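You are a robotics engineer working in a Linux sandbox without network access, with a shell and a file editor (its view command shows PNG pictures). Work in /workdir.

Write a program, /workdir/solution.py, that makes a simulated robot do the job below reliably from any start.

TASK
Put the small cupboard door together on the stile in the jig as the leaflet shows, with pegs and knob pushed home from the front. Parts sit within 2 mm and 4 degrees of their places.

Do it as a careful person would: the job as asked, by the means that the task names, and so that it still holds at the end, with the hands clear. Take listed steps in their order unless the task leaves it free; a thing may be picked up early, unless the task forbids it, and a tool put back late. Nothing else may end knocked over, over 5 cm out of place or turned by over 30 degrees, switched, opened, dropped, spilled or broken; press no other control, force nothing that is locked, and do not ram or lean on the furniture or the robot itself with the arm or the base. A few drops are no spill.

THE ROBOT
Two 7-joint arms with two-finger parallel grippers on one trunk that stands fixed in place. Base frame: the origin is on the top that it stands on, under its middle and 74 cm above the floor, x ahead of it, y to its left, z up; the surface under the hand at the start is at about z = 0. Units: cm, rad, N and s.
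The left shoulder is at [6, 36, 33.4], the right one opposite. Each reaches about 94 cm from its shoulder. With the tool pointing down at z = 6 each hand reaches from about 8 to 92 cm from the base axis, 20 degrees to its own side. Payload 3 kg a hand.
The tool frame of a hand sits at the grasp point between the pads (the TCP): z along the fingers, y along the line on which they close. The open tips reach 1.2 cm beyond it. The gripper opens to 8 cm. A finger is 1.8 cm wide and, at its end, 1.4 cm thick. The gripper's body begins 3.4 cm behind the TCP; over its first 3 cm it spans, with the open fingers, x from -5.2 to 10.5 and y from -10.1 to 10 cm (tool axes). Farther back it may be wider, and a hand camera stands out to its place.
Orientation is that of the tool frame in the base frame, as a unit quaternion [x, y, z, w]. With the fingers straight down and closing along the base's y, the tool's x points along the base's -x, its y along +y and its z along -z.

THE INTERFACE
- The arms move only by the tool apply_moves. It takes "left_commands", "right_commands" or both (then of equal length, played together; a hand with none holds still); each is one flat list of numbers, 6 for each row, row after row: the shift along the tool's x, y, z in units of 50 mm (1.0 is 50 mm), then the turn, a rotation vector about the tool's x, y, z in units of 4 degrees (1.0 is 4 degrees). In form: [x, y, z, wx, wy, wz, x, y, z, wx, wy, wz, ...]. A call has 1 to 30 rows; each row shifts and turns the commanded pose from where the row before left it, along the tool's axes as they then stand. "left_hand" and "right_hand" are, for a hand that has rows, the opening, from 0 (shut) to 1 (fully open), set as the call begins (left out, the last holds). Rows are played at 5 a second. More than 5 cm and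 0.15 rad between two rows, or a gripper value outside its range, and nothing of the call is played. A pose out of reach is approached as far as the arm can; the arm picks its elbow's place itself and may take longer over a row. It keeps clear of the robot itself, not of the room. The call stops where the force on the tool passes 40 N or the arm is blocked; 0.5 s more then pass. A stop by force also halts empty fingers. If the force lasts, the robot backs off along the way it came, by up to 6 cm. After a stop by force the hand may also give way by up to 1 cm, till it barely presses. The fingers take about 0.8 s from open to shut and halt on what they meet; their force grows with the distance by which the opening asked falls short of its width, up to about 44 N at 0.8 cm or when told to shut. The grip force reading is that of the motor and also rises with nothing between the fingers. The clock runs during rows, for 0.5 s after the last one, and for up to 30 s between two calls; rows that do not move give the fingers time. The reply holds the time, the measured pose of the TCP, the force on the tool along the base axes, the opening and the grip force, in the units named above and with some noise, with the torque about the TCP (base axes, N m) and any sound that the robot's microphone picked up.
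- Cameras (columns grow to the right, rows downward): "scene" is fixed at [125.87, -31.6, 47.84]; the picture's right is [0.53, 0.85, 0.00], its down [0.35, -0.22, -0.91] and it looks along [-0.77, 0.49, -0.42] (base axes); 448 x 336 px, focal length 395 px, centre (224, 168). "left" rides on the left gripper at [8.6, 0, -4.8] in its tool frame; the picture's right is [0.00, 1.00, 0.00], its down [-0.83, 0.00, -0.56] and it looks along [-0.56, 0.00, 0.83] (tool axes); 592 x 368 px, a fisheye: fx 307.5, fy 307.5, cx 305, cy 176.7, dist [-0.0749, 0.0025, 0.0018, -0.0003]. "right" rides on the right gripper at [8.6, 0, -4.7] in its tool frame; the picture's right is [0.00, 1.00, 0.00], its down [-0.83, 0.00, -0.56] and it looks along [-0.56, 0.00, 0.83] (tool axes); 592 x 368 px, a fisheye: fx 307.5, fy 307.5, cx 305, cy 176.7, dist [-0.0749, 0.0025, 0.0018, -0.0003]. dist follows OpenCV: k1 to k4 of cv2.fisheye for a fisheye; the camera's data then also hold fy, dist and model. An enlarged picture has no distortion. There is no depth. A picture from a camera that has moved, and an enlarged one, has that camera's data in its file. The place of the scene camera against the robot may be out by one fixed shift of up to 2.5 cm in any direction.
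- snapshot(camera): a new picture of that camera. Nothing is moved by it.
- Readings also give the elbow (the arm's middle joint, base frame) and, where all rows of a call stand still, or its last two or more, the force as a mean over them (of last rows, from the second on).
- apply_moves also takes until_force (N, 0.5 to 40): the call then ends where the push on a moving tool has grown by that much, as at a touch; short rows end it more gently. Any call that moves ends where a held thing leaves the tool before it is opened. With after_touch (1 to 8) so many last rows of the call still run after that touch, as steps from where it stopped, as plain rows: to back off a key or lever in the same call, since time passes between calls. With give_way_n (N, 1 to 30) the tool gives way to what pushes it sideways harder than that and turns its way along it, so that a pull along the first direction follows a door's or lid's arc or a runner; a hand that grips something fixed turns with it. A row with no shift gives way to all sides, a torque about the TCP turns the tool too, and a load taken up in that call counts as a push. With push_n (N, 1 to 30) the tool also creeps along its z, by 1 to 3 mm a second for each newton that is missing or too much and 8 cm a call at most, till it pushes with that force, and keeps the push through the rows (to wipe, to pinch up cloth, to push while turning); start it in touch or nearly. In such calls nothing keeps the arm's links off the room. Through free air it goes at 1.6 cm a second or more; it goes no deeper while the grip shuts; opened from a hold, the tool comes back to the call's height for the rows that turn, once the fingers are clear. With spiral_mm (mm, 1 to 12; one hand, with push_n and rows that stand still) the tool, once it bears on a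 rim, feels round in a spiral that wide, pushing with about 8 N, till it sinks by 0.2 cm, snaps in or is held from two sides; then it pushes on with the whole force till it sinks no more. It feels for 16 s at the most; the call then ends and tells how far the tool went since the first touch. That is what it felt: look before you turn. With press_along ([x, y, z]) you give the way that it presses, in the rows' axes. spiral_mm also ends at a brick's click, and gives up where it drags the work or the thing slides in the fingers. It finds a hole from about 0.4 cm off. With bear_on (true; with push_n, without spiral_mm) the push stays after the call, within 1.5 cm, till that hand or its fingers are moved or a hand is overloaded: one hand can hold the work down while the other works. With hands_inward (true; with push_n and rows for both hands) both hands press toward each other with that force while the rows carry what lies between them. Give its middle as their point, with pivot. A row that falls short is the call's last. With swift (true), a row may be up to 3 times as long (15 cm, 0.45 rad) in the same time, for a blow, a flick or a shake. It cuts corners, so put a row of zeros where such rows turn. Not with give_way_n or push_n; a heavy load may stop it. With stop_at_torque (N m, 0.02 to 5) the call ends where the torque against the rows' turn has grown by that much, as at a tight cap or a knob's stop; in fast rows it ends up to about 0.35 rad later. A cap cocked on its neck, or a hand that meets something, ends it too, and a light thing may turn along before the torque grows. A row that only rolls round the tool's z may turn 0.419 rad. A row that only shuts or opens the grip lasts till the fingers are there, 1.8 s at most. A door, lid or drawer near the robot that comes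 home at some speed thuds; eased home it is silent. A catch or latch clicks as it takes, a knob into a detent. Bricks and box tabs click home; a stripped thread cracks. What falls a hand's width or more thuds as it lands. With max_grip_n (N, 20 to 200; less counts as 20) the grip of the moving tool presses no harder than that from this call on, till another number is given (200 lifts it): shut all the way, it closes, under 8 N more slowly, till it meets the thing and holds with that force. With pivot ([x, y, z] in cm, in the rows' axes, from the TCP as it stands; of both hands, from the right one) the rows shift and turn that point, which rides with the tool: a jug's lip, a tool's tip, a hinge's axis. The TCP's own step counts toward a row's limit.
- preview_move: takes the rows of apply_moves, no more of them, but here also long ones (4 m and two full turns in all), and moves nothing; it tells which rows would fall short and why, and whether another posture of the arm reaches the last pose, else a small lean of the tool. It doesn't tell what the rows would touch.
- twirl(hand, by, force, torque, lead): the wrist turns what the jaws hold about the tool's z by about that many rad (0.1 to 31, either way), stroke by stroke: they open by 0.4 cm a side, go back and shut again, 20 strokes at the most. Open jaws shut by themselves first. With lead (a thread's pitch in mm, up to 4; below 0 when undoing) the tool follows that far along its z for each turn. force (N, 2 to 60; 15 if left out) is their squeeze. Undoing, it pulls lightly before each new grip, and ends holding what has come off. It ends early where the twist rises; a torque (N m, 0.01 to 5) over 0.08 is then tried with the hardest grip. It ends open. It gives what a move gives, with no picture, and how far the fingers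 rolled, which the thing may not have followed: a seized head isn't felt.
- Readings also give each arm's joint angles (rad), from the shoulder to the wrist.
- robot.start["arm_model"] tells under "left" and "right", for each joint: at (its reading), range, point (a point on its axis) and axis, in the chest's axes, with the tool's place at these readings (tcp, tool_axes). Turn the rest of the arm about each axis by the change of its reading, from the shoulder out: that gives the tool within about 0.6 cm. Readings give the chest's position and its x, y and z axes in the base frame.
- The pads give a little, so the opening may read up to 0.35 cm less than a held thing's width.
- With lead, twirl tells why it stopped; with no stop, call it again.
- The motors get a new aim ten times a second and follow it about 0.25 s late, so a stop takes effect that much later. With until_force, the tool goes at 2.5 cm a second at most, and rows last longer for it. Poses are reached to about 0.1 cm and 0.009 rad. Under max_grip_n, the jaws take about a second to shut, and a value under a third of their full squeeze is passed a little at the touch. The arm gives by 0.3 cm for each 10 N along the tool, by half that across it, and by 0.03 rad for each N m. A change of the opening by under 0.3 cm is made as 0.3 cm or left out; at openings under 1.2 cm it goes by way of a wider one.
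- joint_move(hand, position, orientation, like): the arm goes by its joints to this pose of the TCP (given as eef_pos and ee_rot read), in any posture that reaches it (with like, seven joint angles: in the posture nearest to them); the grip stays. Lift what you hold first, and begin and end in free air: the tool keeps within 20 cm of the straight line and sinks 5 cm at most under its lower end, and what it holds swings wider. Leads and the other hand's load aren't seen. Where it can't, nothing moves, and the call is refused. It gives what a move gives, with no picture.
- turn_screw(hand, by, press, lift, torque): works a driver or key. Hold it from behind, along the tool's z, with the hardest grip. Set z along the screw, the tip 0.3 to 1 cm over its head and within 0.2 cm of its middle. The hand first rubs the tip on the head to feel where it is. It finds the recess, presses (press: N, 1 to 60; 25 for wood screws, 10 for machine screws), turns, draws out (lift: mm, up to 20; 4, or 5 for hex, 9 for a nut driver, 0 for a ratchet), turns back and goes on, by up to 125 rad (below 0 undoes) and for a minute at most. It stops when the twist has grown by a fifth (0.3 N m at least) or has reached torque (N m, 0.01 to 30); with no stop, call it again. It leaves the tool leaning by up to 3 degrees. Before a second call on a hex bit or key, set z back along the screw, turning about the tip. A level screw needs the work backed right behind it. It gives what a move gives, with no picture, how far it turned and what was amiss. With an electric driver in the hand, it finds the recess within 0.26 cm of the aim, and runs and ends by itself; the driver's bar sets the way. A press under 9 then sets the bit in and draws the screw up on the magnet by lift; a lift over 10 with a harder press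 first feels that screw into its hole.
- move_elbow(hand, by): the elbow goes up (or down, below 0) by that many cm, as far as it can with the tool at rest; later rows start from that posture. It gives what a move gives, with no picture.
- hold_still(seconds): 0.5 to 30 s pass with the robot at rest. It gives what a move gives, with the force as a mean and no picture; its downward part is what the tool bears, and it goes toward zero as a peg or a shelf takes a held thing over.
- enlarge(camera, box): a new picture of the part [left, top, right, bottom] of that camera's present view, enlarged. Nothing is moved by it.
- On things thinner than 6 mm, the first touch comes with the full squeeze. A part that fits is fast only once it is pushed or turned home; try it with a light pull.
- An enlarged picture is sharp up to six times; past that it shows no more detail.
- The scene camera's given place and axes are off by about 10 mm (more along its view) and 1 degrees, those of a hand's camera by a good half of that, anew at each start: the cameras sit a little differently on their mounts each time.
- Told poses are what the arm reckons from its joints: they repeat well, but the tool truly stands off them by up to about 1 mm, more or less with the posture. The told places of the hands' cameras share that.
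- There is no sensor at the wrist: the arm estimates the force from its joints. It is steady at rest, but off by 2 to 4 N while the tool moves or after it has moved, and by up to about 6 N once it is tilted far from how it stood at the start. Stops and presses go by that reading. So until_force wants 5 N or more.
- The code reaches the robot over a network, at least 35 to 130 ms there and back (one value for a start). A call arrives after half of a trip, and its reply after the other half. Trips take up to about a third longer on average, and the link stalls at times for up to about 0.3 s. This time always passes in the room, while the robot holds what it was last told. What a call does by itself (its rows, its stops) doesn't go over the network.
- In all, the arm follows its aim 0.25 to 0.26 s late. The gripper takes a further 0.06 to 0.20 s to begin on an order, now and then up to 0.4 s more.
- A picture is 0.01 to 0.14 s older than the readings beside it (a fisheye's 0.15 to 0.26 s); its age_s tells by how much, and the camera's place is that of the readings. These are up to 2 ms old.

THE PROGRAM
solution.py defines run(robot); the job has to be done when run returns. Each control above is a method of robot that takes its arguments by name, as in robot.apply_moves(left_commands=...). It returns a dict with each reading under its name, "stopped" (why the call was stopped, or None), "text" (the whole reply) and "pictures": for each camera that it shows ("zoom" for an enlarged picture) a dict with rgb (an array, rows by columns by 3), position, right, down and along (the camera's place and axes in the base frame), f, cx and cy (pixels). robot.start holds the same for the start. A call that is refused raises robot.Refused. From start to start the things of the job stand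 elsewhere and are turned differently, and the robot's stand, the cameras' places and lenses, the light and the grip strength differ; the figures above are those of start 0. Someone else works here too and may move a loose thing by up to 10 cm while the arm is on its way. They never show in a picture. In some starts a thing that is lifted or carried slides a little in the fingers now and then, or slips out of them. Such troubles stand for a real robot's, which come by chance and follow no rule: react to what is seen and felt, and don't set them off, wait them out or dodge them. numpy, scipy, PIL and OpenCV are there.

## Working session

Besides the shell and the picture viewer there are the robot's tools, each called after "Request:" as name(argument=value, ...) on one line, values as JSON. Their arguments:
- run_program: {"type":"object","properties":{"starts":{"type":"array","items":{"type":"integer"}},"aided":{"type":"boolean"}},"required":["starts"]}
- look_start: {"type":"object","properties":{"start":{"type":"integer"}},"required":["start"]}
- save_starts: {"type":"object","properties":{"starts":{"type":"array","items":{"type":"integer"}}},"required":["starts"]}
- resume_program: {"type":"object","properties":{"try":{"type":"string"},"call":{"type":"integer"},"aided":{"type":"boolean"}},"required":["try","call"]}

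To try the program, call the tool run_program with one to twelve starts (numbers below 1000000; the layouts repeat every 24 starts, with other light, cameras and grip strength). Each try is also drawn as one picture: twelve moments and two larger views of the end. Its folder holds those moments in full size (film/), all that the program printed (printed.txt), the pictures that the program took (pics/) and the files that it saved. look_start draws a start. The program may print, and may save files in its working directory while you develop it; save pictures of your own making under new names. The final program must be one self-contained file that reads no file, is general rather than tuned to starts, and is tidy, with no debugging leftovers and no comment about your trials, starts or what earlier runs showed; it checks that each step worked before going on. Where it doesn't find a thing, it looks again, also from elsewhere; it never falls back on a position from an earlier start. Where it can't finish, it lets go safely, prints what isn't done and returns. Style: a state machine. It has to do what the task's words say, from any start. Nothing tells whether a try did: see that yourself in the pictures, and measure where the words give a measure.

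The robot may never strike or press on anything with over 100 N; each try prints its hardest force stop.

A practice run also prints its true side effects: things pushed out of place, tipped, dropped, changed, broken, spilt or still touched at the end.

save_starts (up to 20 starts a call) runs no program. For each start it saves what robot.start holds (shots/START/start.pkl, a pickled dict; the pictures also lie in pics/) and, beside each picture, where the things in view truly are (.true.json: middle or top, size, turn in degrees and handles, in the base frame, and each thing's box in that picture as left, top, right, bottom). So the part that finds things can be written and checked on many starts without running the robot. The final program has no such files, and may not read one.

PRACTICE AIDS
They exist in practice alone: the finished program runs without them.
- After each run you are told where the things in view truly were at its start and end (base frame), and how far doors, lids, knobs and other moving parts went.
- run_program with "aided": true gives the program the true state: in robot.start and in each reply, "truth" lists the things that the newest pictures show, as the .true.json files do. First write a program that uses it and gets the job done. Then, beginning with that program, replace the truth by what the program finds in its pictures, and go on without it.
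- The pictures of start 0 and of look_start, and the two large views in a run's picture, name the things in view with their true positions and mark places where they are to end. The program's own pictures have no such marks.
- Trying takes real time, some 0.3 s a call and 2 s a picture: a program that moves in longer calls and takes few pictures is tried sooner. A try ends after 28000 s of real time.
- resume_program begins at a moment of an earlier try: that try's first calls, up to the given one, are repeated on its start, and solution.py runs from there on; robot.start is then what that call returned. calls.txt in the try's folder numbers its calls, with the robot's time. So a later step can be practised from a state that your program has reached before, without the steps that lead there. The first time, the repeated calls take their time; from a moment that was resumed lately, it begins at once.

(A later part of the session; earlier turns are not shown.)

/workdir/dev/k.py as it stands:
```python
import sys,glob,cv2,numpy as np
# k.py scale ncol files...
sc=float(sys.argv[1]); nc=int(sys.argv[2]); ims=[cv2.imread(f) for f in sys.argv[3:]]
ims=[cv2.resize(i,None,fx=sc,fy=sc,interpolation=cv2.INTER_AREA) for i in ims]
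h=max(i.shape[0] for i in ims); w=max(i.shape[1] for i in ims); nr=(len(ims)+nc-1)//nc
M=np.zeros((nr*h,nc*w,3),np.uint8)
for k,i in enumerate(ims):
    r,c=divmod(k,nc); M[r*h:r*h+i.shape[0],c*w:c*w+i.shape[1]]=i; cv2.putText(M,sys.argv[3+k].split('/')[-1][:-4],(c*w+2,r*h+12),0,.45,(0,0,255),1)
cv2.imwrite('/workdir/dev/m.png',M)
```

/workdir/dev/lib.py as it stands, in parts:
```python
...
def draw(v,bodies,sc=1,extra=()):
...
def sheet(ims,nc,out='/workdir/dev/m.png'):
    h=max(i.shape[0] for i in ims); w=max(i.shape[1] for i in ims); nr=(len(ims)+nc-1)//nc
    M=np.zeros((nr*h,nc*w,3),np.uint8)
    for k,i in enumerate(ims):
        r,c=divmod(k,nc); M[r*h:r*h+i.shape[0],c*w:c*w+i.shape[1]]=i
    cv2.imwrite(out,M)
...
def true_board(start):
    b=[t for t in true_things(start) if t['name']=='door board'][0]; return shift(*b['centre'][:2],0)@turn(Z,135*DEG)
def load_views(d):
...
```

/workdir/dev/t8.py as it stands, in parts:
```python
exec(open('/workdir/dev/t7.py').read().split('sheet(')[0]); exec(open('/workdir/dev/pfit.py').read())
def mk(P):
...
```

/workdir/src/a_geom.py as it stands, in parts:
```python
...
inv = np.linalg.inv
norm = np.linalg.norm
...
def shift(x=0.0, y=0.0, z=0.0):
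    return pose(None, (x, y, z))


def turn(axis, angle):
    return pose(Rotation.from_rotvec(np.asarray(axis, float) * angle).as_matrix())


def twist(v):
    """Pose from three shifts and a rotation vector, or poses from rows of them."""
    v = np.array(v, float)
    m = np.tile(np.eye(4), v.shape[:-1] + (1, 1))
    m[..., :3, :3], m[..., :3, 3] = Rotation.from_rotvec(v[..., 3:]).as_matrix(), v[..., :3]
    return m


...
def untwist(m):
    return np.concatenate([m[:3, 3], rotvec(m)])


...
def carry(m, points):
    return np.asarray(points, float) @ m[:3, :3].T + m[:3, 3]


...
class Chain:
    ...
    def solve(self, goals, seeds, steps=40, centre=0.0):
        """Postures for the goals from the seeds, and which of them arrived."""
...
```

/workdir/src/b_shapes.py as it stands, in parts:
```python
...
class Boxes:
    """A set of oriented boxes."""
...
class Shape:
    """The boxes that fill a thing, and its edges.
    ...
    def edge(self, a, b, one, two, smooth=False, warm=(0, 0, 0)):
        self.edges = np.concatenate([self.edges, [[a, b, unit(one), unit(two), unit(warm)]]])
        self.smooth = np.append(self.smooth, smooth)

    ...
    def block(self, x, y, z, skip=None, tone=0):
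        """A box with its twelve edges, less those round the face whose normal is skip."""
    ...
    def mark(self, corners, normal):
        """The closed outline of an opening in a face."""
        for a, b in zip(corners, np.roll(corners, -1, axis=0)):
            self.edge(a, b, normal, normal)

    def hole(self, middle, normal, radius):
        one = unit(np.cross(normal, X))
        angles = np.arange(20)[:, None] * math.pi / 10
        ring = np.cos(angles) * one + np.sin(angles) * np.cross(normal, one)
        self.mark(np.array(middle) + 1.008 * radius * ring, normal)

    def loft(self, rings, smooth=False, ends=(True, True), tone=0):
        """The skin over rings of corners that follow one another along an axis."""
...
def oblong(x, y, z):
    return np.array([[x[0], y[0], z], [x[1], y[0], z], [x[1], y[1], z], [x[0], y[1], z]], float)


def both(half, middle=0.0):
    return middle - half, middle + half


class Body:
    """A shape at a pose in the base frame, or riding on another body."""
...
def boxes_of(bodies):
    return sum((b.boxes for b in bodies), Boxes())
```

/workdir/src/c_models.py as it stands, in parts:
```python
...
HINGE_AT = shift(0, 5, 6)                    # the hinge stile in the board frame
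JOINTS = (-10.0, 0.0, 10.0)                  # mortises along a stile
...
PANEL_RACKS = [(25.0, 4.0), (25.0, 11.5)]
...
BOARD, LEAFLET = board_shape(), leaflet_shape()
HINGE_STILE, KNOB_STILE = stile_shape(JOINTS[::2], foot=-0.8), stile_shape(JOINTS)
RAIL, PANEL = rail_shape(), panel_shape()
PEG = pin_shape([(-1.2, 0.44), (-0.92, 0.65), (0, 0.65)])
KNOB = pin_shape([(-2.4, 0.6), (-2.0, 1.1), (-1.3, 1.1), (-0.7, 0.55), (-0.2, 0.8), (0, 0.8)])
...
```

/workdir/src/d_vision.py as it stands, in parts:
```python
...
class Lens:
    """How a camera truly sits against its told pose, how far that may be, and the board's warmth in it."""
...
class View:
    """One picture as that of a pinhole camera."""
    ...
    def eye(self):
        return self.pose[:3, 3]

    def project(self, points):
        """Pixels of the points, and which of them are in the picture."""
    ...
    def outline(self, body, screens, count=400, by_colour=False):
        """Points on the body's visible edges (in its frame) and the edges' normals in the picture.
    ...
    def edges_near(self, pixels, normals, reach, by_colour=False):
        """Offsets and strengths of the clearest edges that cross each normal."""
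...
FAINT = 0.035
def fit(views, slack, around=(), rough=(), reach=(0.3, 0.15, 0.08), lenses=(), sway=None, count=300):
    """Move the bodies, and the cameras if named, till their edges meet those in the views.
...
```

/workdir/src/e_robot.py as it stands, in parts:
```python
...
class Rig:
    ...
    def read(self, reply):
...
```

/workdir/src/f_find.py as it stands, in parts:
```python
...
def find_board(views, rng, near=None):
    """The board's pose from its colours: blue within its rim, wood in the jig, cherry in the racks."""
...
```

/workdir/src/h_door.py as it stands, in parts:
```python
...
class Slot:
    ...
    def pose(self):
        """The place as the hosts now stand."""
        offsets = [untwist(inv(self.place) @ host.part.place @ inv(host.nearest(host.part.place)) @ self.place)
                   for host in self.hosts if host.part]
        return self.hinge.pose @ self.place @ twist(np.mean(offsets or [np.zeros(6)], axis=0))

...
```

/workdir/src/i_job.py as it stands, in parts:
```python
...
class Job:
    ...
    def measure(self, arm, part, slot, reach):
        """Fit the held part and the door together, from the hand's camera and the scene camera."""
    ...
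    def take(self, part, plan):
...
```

```bash
cd /workdir; cut -c1-250 runs/013_start19/log.txt; echo; cut -c1-250 runs/013_start23/log.txt | grep -v refit
```

```text
[32 t44] board {'board': (0.887, 2000), 'hinge stile': (0.943426724137931, 1856), 'stile': (0.9673691366417403, 1471), 'panel': (0.7970479704797048, 271)}
[32 t44] rails [array([-20.6,  -3.1,   2.4]), array([-29.9,   8.6,   2.4]), array([-31.7, -10.6,   2.4])]
[35 t55] refit rail 0.89 300 [ 0.23  -0.002  0.005 -0.005 -0.015  0.016]
[35 t55] groove -1 0.08 0.9 20
[40 t65] refit rail 0.85 300 [-0.162  0.005  0.051 -0.003  0.028 -0.016]
[40 t65] groove 1 0.91 0.89 11
[43 t68] refit rail 0.88 300 [-0.072  0.025  0.001 -0.004 -0.011  0.005]
[43 t68] groove -1 0.07 0.89 20
[49 t80] refit rail 0.84 300 [-0.066  0.002  0.055 -0.     0.008 -0.011]
[49 t80] groove 1 0.66 0.81 9
[55 t90] refit rail 0.81 300 [-0.023  0.077 -0.116 -0.012 -0.009  0.008]
[55 t90] groove -1 0.63 0.45 20
[58 t95] refit rail 0.82 300 [ 0.093 -0.097  0.032 -0.005  0.027 -0.018]
[58 t95] groove 1 0.91 0.63 20
[58 t95] [array([-0.59 , -0.271, -0.231, -0.   , -0.009,  0.009]), array([-0.134,  0.422, -1.899, -0.007, -0.017, -0.005]), array([-0.694,  1.162,  0.825,  0.006,  0.017,  0.013])]
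[58 t95] {'board': (0.8623013962445836, 2077), 'hinge stile': (0.9390313390313391, 1755), 'stile': (0.9641649763353617, 1479), 'panel': (0.7849829351535836, 293), 'rail': (0.8234552332912989, 1586)}
[58 t95] [array([-0.436, -0.373, -0.192, -0.002, -0.012,  0.007]), array([-0.136,  0.48 , -1.788, -0.005, -0.018, -0.006]), array([-0.793,  1.177,  0.89 ,  0.005,  0.017,  0.014])]
[58 t95] [0.97, 0.91, 0.87, 0.97, 0.96, 0.82, 0.82, 0.84, 0.84, 0.82, 0.9, 0.85, 0.78, 0.49, 0.88, 0.67]
[58 t95] lead 2.0
[58 t95] ===== middle rail right 1.9 x [-0.    -0.501 -0.865] z [ 0.     0.865 -0.501] at [-0.011  4.3   14.117]
[63 t106] refit rail 0.84 600 [-0.017  0.023 -0.016  0.001 -0.002  0.014]
[71 t115] shut 3.16 3.2 [-0.1  1.5 -0.7]
[78 t126] measure {'rail': (0.72, 488), 'board': (0.95, 249), 'hinge stile': (0.98, 598)} hand [ 0.052 -0.014 -0.163 -0.014 -0.004  0.002] board [-0.064 -0.23   0.168 -0.004  0.     0.   ]
[84 t130] measure {'rail': (0.64, 499), 'board': (0.96, 218), 'hinge stile': (0.96, 588)} hand [-0.117 -0.021  0.234 -0.007  0.049 -0.004] board [-0.164  0.021 -0.079  0.001  0.002  0.001]
[88 t134] free [-1.6  0.8 -1.9]
[89 t135]    [apply_moves stopped] stopped in row 5 (right hand): the force on the tool changed by as much as was asked; the commanded pose now l
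[89 t135] pushed 10 left 2.292 [-1.3  0.4  0.1] [ 0.01  -0.007 -0.02   0.003  0.001  0.002]
[91 t135] measure {'rail': (0.68, 501), 'board': (0.95, 203), 'hinge stile': (0.96, 600)} hand [-0.062 -0.005  0.204 -0.003  0.028 -0.004] board [-0.016  0.115 -0.101  0.003  0.002  0.001]
[91 t135] seat [ 0.012 -0.05  -2.352 -0.034  0.003 -0.   ]
[95 t138] refit rail 0.23 600 [ 0.25  -0.211  0.227  0.017 -0.036 -0.128]
[95 t138] off [ 0.27  -0.247 -2.108 -0.017 -0.035 -0.127]

[30 t47] board {'board': (0.7516472377090725, 1973), 'hinge stile': (0.871978021978022, 1820), 'stile': (0.9376528117359413, 1636), 'panel': (0.8298611111111112, 288)}
[30 t47] rails [array([-14.4,  -0.2,   2.4]), array([-21.4, -13.2,   2.4]), array([-29.5,   4.2,   2.4])]
[39 t71] [array([-0.086,  0.268,  0.329, -0.002,  0.002,  0.009]), array([-0.936, -0.086, -0.2  ,  0.015,  0.021, -0.001]), array([ 0.812,  1.771,  1.299, -0.002,  0.004,  0.02 ])]
[39 t71] {'board': (0.6680022896393818, 1747), 'hinge stile': (0.8293147208121827, 1576), 'stile': (0.9004940014114327, 1417), 'panel': (0.8345070422535211, 284), 'rail': (0.64, 1225)}
[39 t71] [array([-0.078,  0.264,  0.31 , -0.002,  0.002,  0.007]), array([-0.545, -0.061, -0.271,  0.015,  0.013, -0.003]), array([1.007, 2.061, 1.585, 0.002, 0.001, 0.017])]
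[39 t71] [0.67, 0.54, 0.71, 0.57, 0.96, 0.67, 0.88, 0.9, 0.78, 0.79, 0.27, 0.36, 0.14]
[39 t71] lead 0.0
[39 t71] ===== middle rail left 2.1 x [-0.001 -0.501 -0.866] z [-0.004  0.866 -0.501] at [-0.005  4.304 14.139]
[51 t92] shut 3.14 3.2 [0.3 1.7 0.6]
[54 t96]    [refused] joint_move it found no way there; nothing moved
[60 t105] measure {'rail': (0.79, 503), 'board': (0.67, 257), 'hinge stile': (0.96, 600)} hand [-0.086 -0.038  0.158 -0.011  0.004 -0.009] board [-0.271 -0.092  0.055 -0.006 -0.001  0.001]
[66 t109] measure {'rail': (0.79, 521), 'board': (0.91, 191), 'hinge stile': (0.96, 600)} hand [-0.03  -0.009  0.017 -0.001  0.001 -0.002] board [ 0.019 -0.051 -0.059  0.002 -0.001  0.002]
[70 t113] free [-0.9 -0.5 -2.7]
[71 t115]    [apply_moves stopped] stopped in row 5 (left hand): the force on the tool changed by as much as was asked; the commanded pose now li
[71 t115] pushed 10 left 2.34 [ 0.1  1.1 -0.7] [ 0.001  0.018 -0.001  0.005  0.008  0.006]
[73 t115] measure {'rail': (0.78, 526), 'board': (0.88, 193), 'hinge stile': (0.98, 600)} hand [ 0.012 -0.009 -0.01   0.     0.001  0.001] board [ 0.059  0.038 -0.044  0.001  0.    -0.   ]
[73 t115] seat [ 0.086  0.05   2.367  0.012 -0.003 -0.008]
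[77 t118] off [ 0.239  0.067  2.366 -0.041  0.039 -0.04 ]
```

```bash
cd /workdir; cat > dev/t17.py <<'E'
exec(open('/workdir/dev/lib.py').read())
for d in sys.argv[1:]:
    s=int(d.split('start')[1]); rig,v0,vs,truth=load_views(d)
    B,sc=find_board(v0,rig.rng); B,sc=find_board(vs[:10],rig.rng,B)
    board=Body('board',BOARD,B); hinge=Body('hinge',HINGE_STILE,HINGE_AT,board)
    stile=Body('stile',KNOB_STILE,shift(0,-11,3)@turn(X,math.pi),board)
    panels=[Body('panel',PANEL,shift(x,y,6.45),board) for x,y in PANEL_RACKS]
    L=[rig.left.lens,rig.right.lens,rig.scene_lens]
    sl={board:[3,3,.05,.001,.001,.1],hinge:None,stile:None,panels[0]:None,panels[1]:None}
    fit(vs[:10],sl,rough=(3,2,1.2,.7),reach=(.5,.3,.2,.1),lenses=L,count=200)
    print('B',untwist(inv(true_board(s))@board.pose))
    board.pose=true_board(s); ims=[]
    for v in vs[:13]:
        n={b:None for b in sl}
        r=fit([v],n,rough=(1.5,1,.6),reach=(.8,.5,.3,.2,.1,.05),sway=[1,1,1,.03,.03,.03],count=400)
        print(v.cam,untwist(v.lens.fix@v.sway),[round(x[0],2) for x in r.values()][:3],round(v.f),norm(v.eye-board.middle).round())
        if v.cam!='scene': ims.append(draw(v,list(sl),1))
    sheet(ims[:4],2,f'/tmp/s{s}.png')
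E
export OMP_NUM_THREADS=1; (python3 dev/t17.py runs/013_start23 > /tmp/a.txt 2>&1 & python3 dev/t17.py runs/013_start19 > /tmp/b.txt 2>&1; wait); cat /tmp/a.txt /tmp/b.txt; cp /tmp/s23.png dev/m.png
```

```text
B [ 0.063  0.081  0.104  0.     0.001 -0.   ]
right [-0.47  -0.299 -0.577  0.008  0.008  0.003] [0.96, 0.98, 0.95] 375 49.0
right [-0.287 -0.328 -0.631  0.01   0.009  0.003] [0.89, 0.98, 0.94] 375 56.0
right [-0.491 -0.326 -0.578  0.011  0.009  0.003] [0.84, 0.92, 0.97] 375 54.0
right [-0.384 -0.239 -0.535  0.014  0.012  0.004] [0.97, 0.99, 0.0] 375 46.0
left [-0.031  0.239  0.378 -0.002  0.003  0.008] [0.94, 0.97, 0.97] 375 42.0
left [-0.213  0.074  0.345 -0.002  0.006  0.008] [0.78, 0.95, 0.98] 375 48.0
left [ 0.045  0.337  0.381 -0.002 -0.001  0.007] [0.88, 0.97, 0.99] 375 42.0
left [-0.212  0.33   0.428 -0.001  0.002  0.007] [0.88, 0.94, 0.96] 375 45.0
scene [ 0.879  1.933  1.248 -0.001  0.004  0.02 ] [0.77, 0.81, 0.91] 576 91.0
scene [ 0.872  1.939  1.256 -0.001  0.004  0.02 ] [0.79, 0.83, 0.88] 607 91.0
right [-0.275 -0.293 -0.474  0.008  0.01   0.004] [0.78, 0.99, 0.0] 707 36.0
right [-0.317 -0.304 -0.582  0.01   0.008  0.002] [0.76, 0.0, 0.87] 743 30.0
right [-0.309 -0.239 -0.509  0.01   0.01   0.003] [0.88, 0.0, 0.0] 727 37.0
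B [-0.017  0.006  0.011 -0.    -0.002 -0.002]
right [-0.099  0.259 -1.875 -0.01  -0.016 -0.008] [0.94, 0.82, 0.95] 375 50.0
right [-0.168  0.315 -1.783 -0.006 -0.016 -0.009] [0.87, 0.97, 0.92] 375 56.0
right [-0.037  0.44  -1.824 -0.008 -0.019 -0.009] [0.88, 0.94, 0.97] 375 55.0
right [-0.252  0.61  -1.834 -0.003 -0.016 -0.007] [0.97, 0.99, 0.0] 375 46.0
left [-0.585 -0.463 -0.278 -0.003 -0.009  0.008] [0.93, 0.97, 0.97] 375 43.0
left [-0.664 -0.393 -0.246 -0.003 -0.006  0.009] [0.8, 0.95, 1.0] 375 49.0
left [-0.625 -0.289 -0.273 -0.001 -0.008  0.007] [0.91, 1.0, 1.0] 375 42.0
left [-0.476 -0.295 -0.23  -0.001 -0.012  0.008] [0.87, 0.98, 0.98] 375 46.0
scene [-0.474  1.078  0.905  0.005  0.014  0.013] [0.85, 0.93, 1.0] 578 94.0
scene [-0.477  1.072  0.893  0.005  0.014  0.013] [0.86, 0.92, 1.0] 578 94.0
left [-0.406 -0.37  -0.237 -0.004 -0.012  0.009] [0.73, 0.0, 1.0] 1156 21.0
right [-0.27   0.53  -1.754 -0.004 -0.016 -0.007] [0.84, 0.94, 0.89] 779 44.0
right [-0.282  0.523 -1.769 -0.004 -0.015 -0.006] [0.8, 0.89, 0.82] 768 53.0
```

View /workdir/dev/m.png

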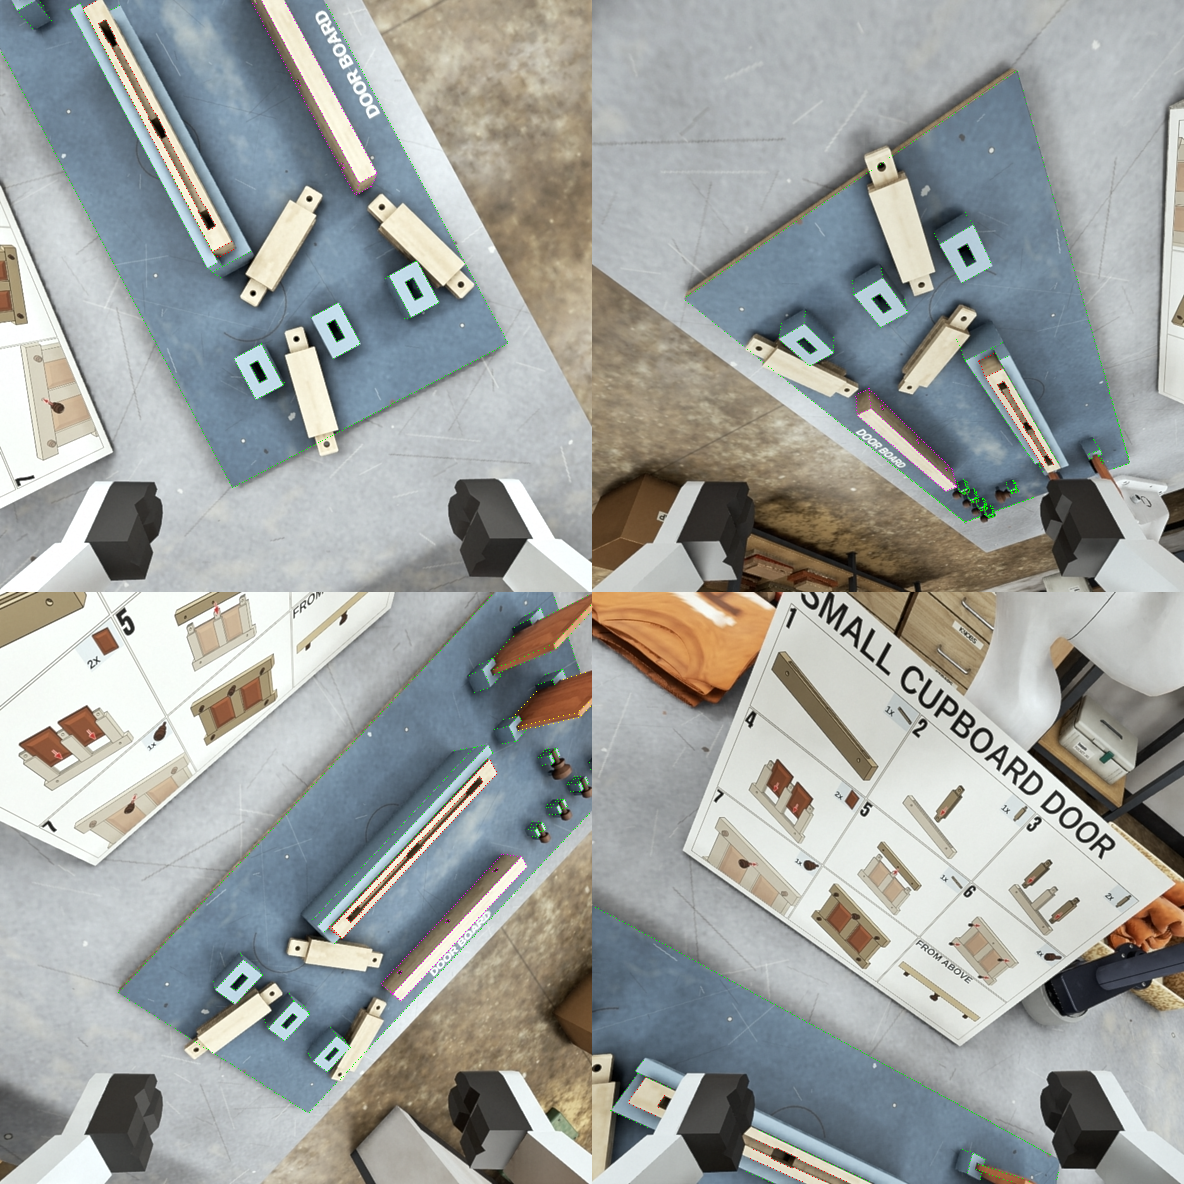

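```bash
cd /workdir; python3 dev/k.py 1 1 runs/013_start19/k/0084_measure.jpg runs/013_start23/k/0073_measure.jpg
```

```text
(no output)
```

View /workdir/dev/m.png

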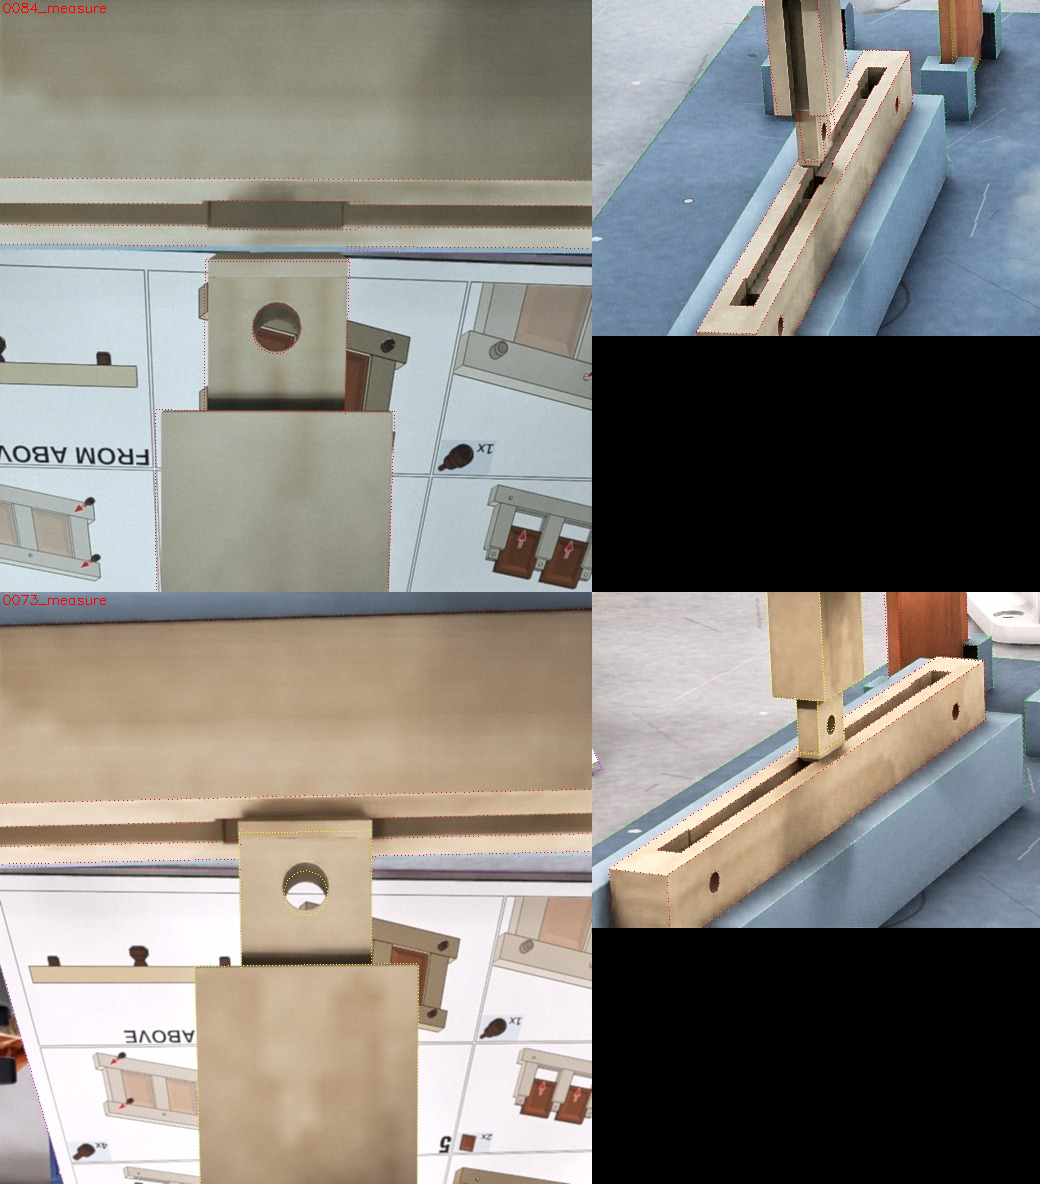

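```bash
cd /workdir; cat dev/pfit.py; python3 - <<'E'
import pickle,cv2,numpy as np
ims=[]
for f,i,box in (('runs/012_start19/k/0056_measure.pkl',0,(190,60,410,150)),('runs/012_start19/k/0056_measure.pkl',0,(190,240,410,430)),('runs/012_start19/k/0056_measure.pkl',1,(160,70,290,230)),('runs/012_start23/k/0041_take.pkl',0,(200,400,350,540))):
    V,B=pickle.load(open(f,'rb')); im=V[i][0][box[1]:box[3],box[0]:box[2],::-1]; s=min(520/im.shape[1],450/im.shape[0]); im=cv2.resize(im,None,fx=s,fy=s,interpolation=cv2.INTER_CUBIC)
    im=cv2.normalize(im,None,0,255,cv2.NORM_MINMAX); ims.append(np.pad(im,((0,452-im.shape[0]),(0,522-im.shape[1]),(0,0))))
cv2.imwrite('dev/m.png',np.vstack([np.hstack(ims[:2]),np.hstack(ims[2:])]))
E
```

```text
def pfit(views,make,P,around,reach=(.3,.2,.1,.06),fixed=(),prior=0.3):
    """make(P)-> list of Body ; optimise dict P"""
    keys=[k for k in P if k not in fixed]; P0=dict(P)
    for span in reach:
        bodies=make(P); scr=boxes_of(bodies+list(around))
        alts=[make({**P,k:P[k]+1e-3}) for k in keys]
        J=[];A=[];St=[];W=[]
        for v in views:
            for bi,b in enumerate(bodies):
                pts,n=v.outline(b,scr,600)
                if len(pts)<4: continue
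                E=b.shape.edges; d=E[:,1]-E[:,0]; s=np.clip(((pts[:,None]-E[None,:,0])*d).sum(2)/(d*d).sum(1),0,1)
                dist=norm(pts[:,None]-E[None,:,0]-s[...,None]*d,axis=2); w=dist.argmin(1); s=s[np.arange(len(w)),w][:,None]
                px,_=v.project(carry(b.pose,pts)); dep=np.median(norm(carry(b.pose,pts)-v.eye,axis=1))
                width=max(3,span*v.f/dep); off,st=v.edges_near(px,n,width)
                Jk=[]
                for a in alts:
                    E2=a[bi].shape.edges; p2,_=v.project(carry(a[bi].pose,E2[w,0]*(1-s)+E2[w,1]*s)); Jk.append(((p2-px)*n).sum(1)/1e-3)
                J.append(np.array(Jk).T);A.append(off);St.append(st);W.append(np.full(len(pts),width))
        J,A,St,W=map(np.concatenate,(J,A,St,W)); x=np.zeros(len(keys))
        for share in(.6,.4,.3,.2,.2):
            m=A-(J@x)[:,None]; sc=np.maximum(.9,share*W)[:,None]
            bel=np.clip(St/.12,0,1)*(St>FAINT)/(1+(m/sc)**2)**2; k=bel.argmax(1); mm=m[np.arange(len(k)),k]; w=bel.max(1)/np.maximum(1,.5*sc[:,0])**2
            H=J.T@(w[:,None]*J)+np.eye(len(keys))/prior**2
            x+=np.linalg.solve(H,J.T@(w*mm)-(x+np.array([P[k]-P0[k] for k in keys]))/prior**2)
        P={**P,**{k:P[k]+d for k,d in zip(keys,x)}}
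    sd=np.sqrt(np.diag(inv(H)))
    print(' '.join(f'{k}={P[k]:.3f}({s:.3f})' for k,s in zip(keys,sd)),'inl',np.mean(np.abs(mm)<1.3).round(2))
    return P
```

View /workdir/dev/m.png

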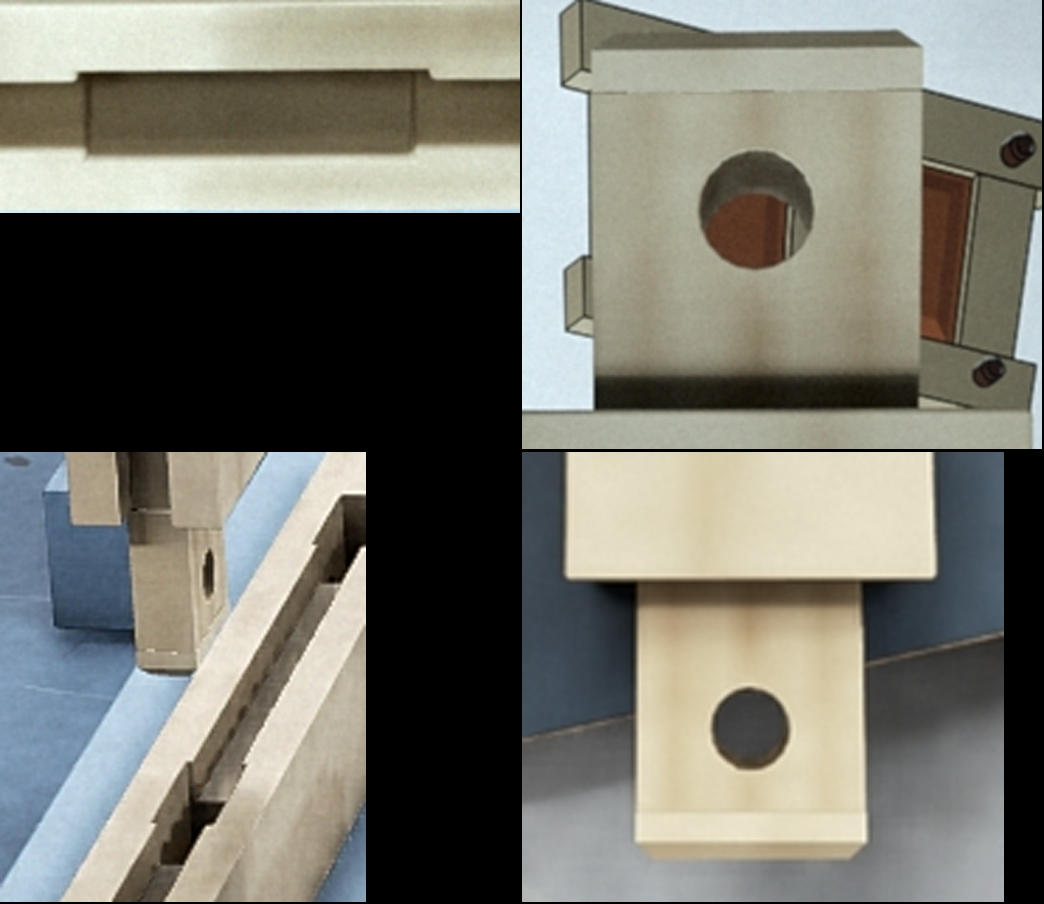

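```bash
cd /workdir; cat > dev/pfit.py <<'E'
def kviews(files,kind,near=None):
    """(view, pose of the body of that kind nearest the view's axis, other bodies' boxes)"""
    SH={'board':BOARD,'hinge stile':HINGE_STILE,'stile':KNOB_STILE,'rail':RAIL,'panel':PANEL,'peg':PEG,'knob':KNOB,'leaflet':LEAFLET}; out=[]
    for f in files:
        V,B=pickle.load(open(f,'rb'))
        for rgb,m,fo,c in V:
            v=View(dict(rgb=rgb,f=fo,cx=c[0]+.5,cy=c[1]+.5,position=m[:3,3],right=m[:3,0],down=m[:3,1],along=m[:3,2]),Lens([1]*6))
            bodies=[Body(k,SH[k],p) for k,p in B]; C=[b for b in bodies if b.kind in kind]
            mid=np.array(rgb.shape[1::-1])/2
            b=min(C,key=lambda b:norm(v.project(b.middle)[0]-mid)+1e3*(carry(inv(v.pose),b.middle)[2]<1))
            v.file=f; out.append((v,b.pose,boxes_of([o for o in bodies if o is not b])))
    return out
def pfit(data,make,P,reach=(.25,.15,.08,.05,.04),fixed=(),prior=0.3,posesd=(.2,.02),show=None):
    keys=[k for k in P if k not in fixed]; P0=dict(P); poses=[d[1].copy() for d in data]; nk=len(keys)
    for span in reach:
        shape=make(P); alts=[make({**P,k:P[k]+1e-3}) for k in keys]; J=[];A=[];St=[];W=[];Vi=[]
        for i,(v,_,scr) in enumerate(data):
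            b=Body('x',shape,poses[i]); pts,n=v.outline(b,scr+b.boxes,700)
            if len(pts)<4: continue
            E=shape.edges; d=E[:,1]-E[:,0]; s=np.clip(((pts[:,None]-E[None,:,0])*d).sum(2)/(d*d).sum(1),0,1)
            w=norm(pts[:,None]-E[None,:,0]-s[...,None]*d,axis=2).argmin(1); s=s[np.arange(len(w)),w][:,None]
            px,_=v.project(carry(b.pose,pts)); width=max(3,span*v.f/np.median(norm(carry(b.pose,pts)-v.eye,axis=1))); off,st=v.edges_near(px,n,width)
            Jk=np.zeros((len(pts),nk+6*len(data)))
            for j,a in enumerate(alts): Jk[:,j]=((v.project(carry(b.pose,a.edges[w,0]*(1-s)+a.edges[w,1]*s))[0]-px)*n).sum(1)/1e-3
            for j in range(6): Jk[:,nk+6*i+j]=((v.project(carry(b.pose@twist(np.eye(6)[j]*1e-4),pts))[0]-px)*n).sum(1)/1e-4
            J.append(Jk);A.append(off);St.append(st);W.append(np.full(len(pts),width));Vi.append(np.full(len(pts),i))
        J,A,St,W,Vi=map(np.concatenate,(J,A,St,W,Vi)); x=np.zeros(J.shape[1]); pr=1/np.r_[[prior]*nk,np.tile(np.repeat(posesd,3),len(data))]**2
        for share in(.6,.4,.3,.2,.2):
            m=A-(J@x)[:,None]; sc=np.maximum(.9,share*W)[:,None]
            bel=np.clip(St/.12,0,1)*(St>FAINT)/(1+(m/sc)**2)**2; k=bel.argmax(1); mm=m[np.arange(len(k)),k]; w=bel.max(1)/np.maximum(1,.5*sc[:,0])**2
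            H=J.T@(w[:,None]*J)+np.diag(pr); x+=np.linalg.solve(H,J.T@(w*mm)-pr*(x+np.r_[[P[k]-P0[k] for k in keys],np.zeros(6*len(data))]))
        P={**P,**{k:P[k]+d for k,d in zip(keys,x)}}; poses=[m@twist(x[nk+6*i:nk+6*i+6]) for i,m in enumerate(poses)]
    sd=np.sqrt(np.diag(inv(H)))
    print(' '.join(f'{k}={P[k]:.3f}({s:.3f})' for k,s in zip(keys,sd))); print('inl',[round(float(np.mean(np.abs(mm[Vi==i])<1.3)),2) for i in set(Vi)])
    if show: sheet([draw(data[i][0],[Body('x',make(P),poses[i])]) for i in show],2)
    return P
E
cat > dev/t18.py <<'E'
exec(open('/workdir/dev/lib.py').read()); exec(open('/workdir/dev/pfit.py').read())
def rail(P):
    s=Shape(); s.block(both(P['w']),both(P['t']),both(P['l']),tone=1)
    for end in(-1,1):
        s.boxes+=Boxes.span(both(P['tw']),both(P['tt']),(4.4*end,P['c0']*end))
        s.loft([oblong(both(P['tw']),both(P['tt']),P['l']*end),oblong(both(P['tw']),both(P['tt']),P['c0']*end),oblong(both(P['tw']-P['cw']),both(P['tt']-P['ct']),P['tip']*end)],ends=(False,True),tone=1)
        for face in(-1,1): s.hole((0,P['tt']*face,P['h']*end),face*Y,P['r'])
    return s
F=sorted(glob.glob('runs/013_start19/k/*side.pkl')+glob.glob('runs/01[23]_start19/k/*take.pkl')+glob.glob('runs/012_start19/k/*measure.pkl')+glob.glob('runs/013_start23/k/*measure.pkl')+glob.glob('runs/013_start23/k/*take.pkl'))
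D=kviews(F,['rail'])
P=pfit(D,rail,dict(w=1.6,t=1,l=4.5,tw=1,tt=.4,c0=6.72,tip=6.87,cw=.13,ct=.13,h=5.7,r=.34),fixed=['l'])
def stile(P):
    s=Shape(); s.block(both(P['L']),both(P['t']),(-.8,1.6),tone=1); a,b,g=P['mu'],P['mv'],P['g']
    side=[(-10-a,b),(-10+a,b),(-10+a,g),(-a,g),(-a,b)]; side+=[(-x,y) for x,y in side[::-1]]
    s.mark([(x,y,1.6) for x,y in side]+[(x,-y,1.6) for x,y in side[::-1]],Z)
    for x,face in itertools.product((-10,10),(-1,1)): s.hole((x,face*P['t'],P['hz']),face*Y,P['r'])
    s.boxes=Boxes.span(both(13),(-1,-.44),(-.8,1.6))+Boxes.span(both(13),(1,.44),(-.8,1.6))+Boxes.span(both(13),both(1),(-.8,.9))
    for x,face,e in itertools.product(JOINTS,(-1,1),(-1,1)): s.edge((x+e*a,face*g,1.6),(x+e*a,face*g,1.0),-face*Y,-face*Y)
    return s
D=kviews([f for f in F if 'measure' in f],['hinge stile'])
P=pfit(D,stile,dict(L=13,t=1,mu=1.03,mv=.425,g=.33,hz=.4,r=.33),posesd=(.15,.005),show=[0,1,6,7])
E
python3 dev/t18.py
```

```text
w=1.609(0.001) t=0.985(0.001) tw=1.009(0.001) tt=0.397(0.001) c0=6.767(0.002) tip=6.922(0.003) cw=0.161(0.007) ct=0.142(0.005) h=5.811(0.002) r=0.339(0.001)
inl [0.95, 0.91, 0.86, 0.93, 0.95, 0.93, 0.95, 0.85, 0.98, 0.94, 0.97, 0.9, 0.96, 0.96, 0.95, 0.92, 0.93, 0.93, 0.96, 0.93, 0.95, 0.95, 0.93, 0.97]
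L=13.021(0.012) t=1.005(0.002) mu=1.058(0.006) mv=0.413(0.002) g=0.316(0.001) hz=0.354(0.009) r=0.304(0.007)
inl [0.98, 0.96, 0.97, 0.94, 0.94, 0.83, 0.95, 0.96, 0.95, 0.95, 0.97, 0.93]
```

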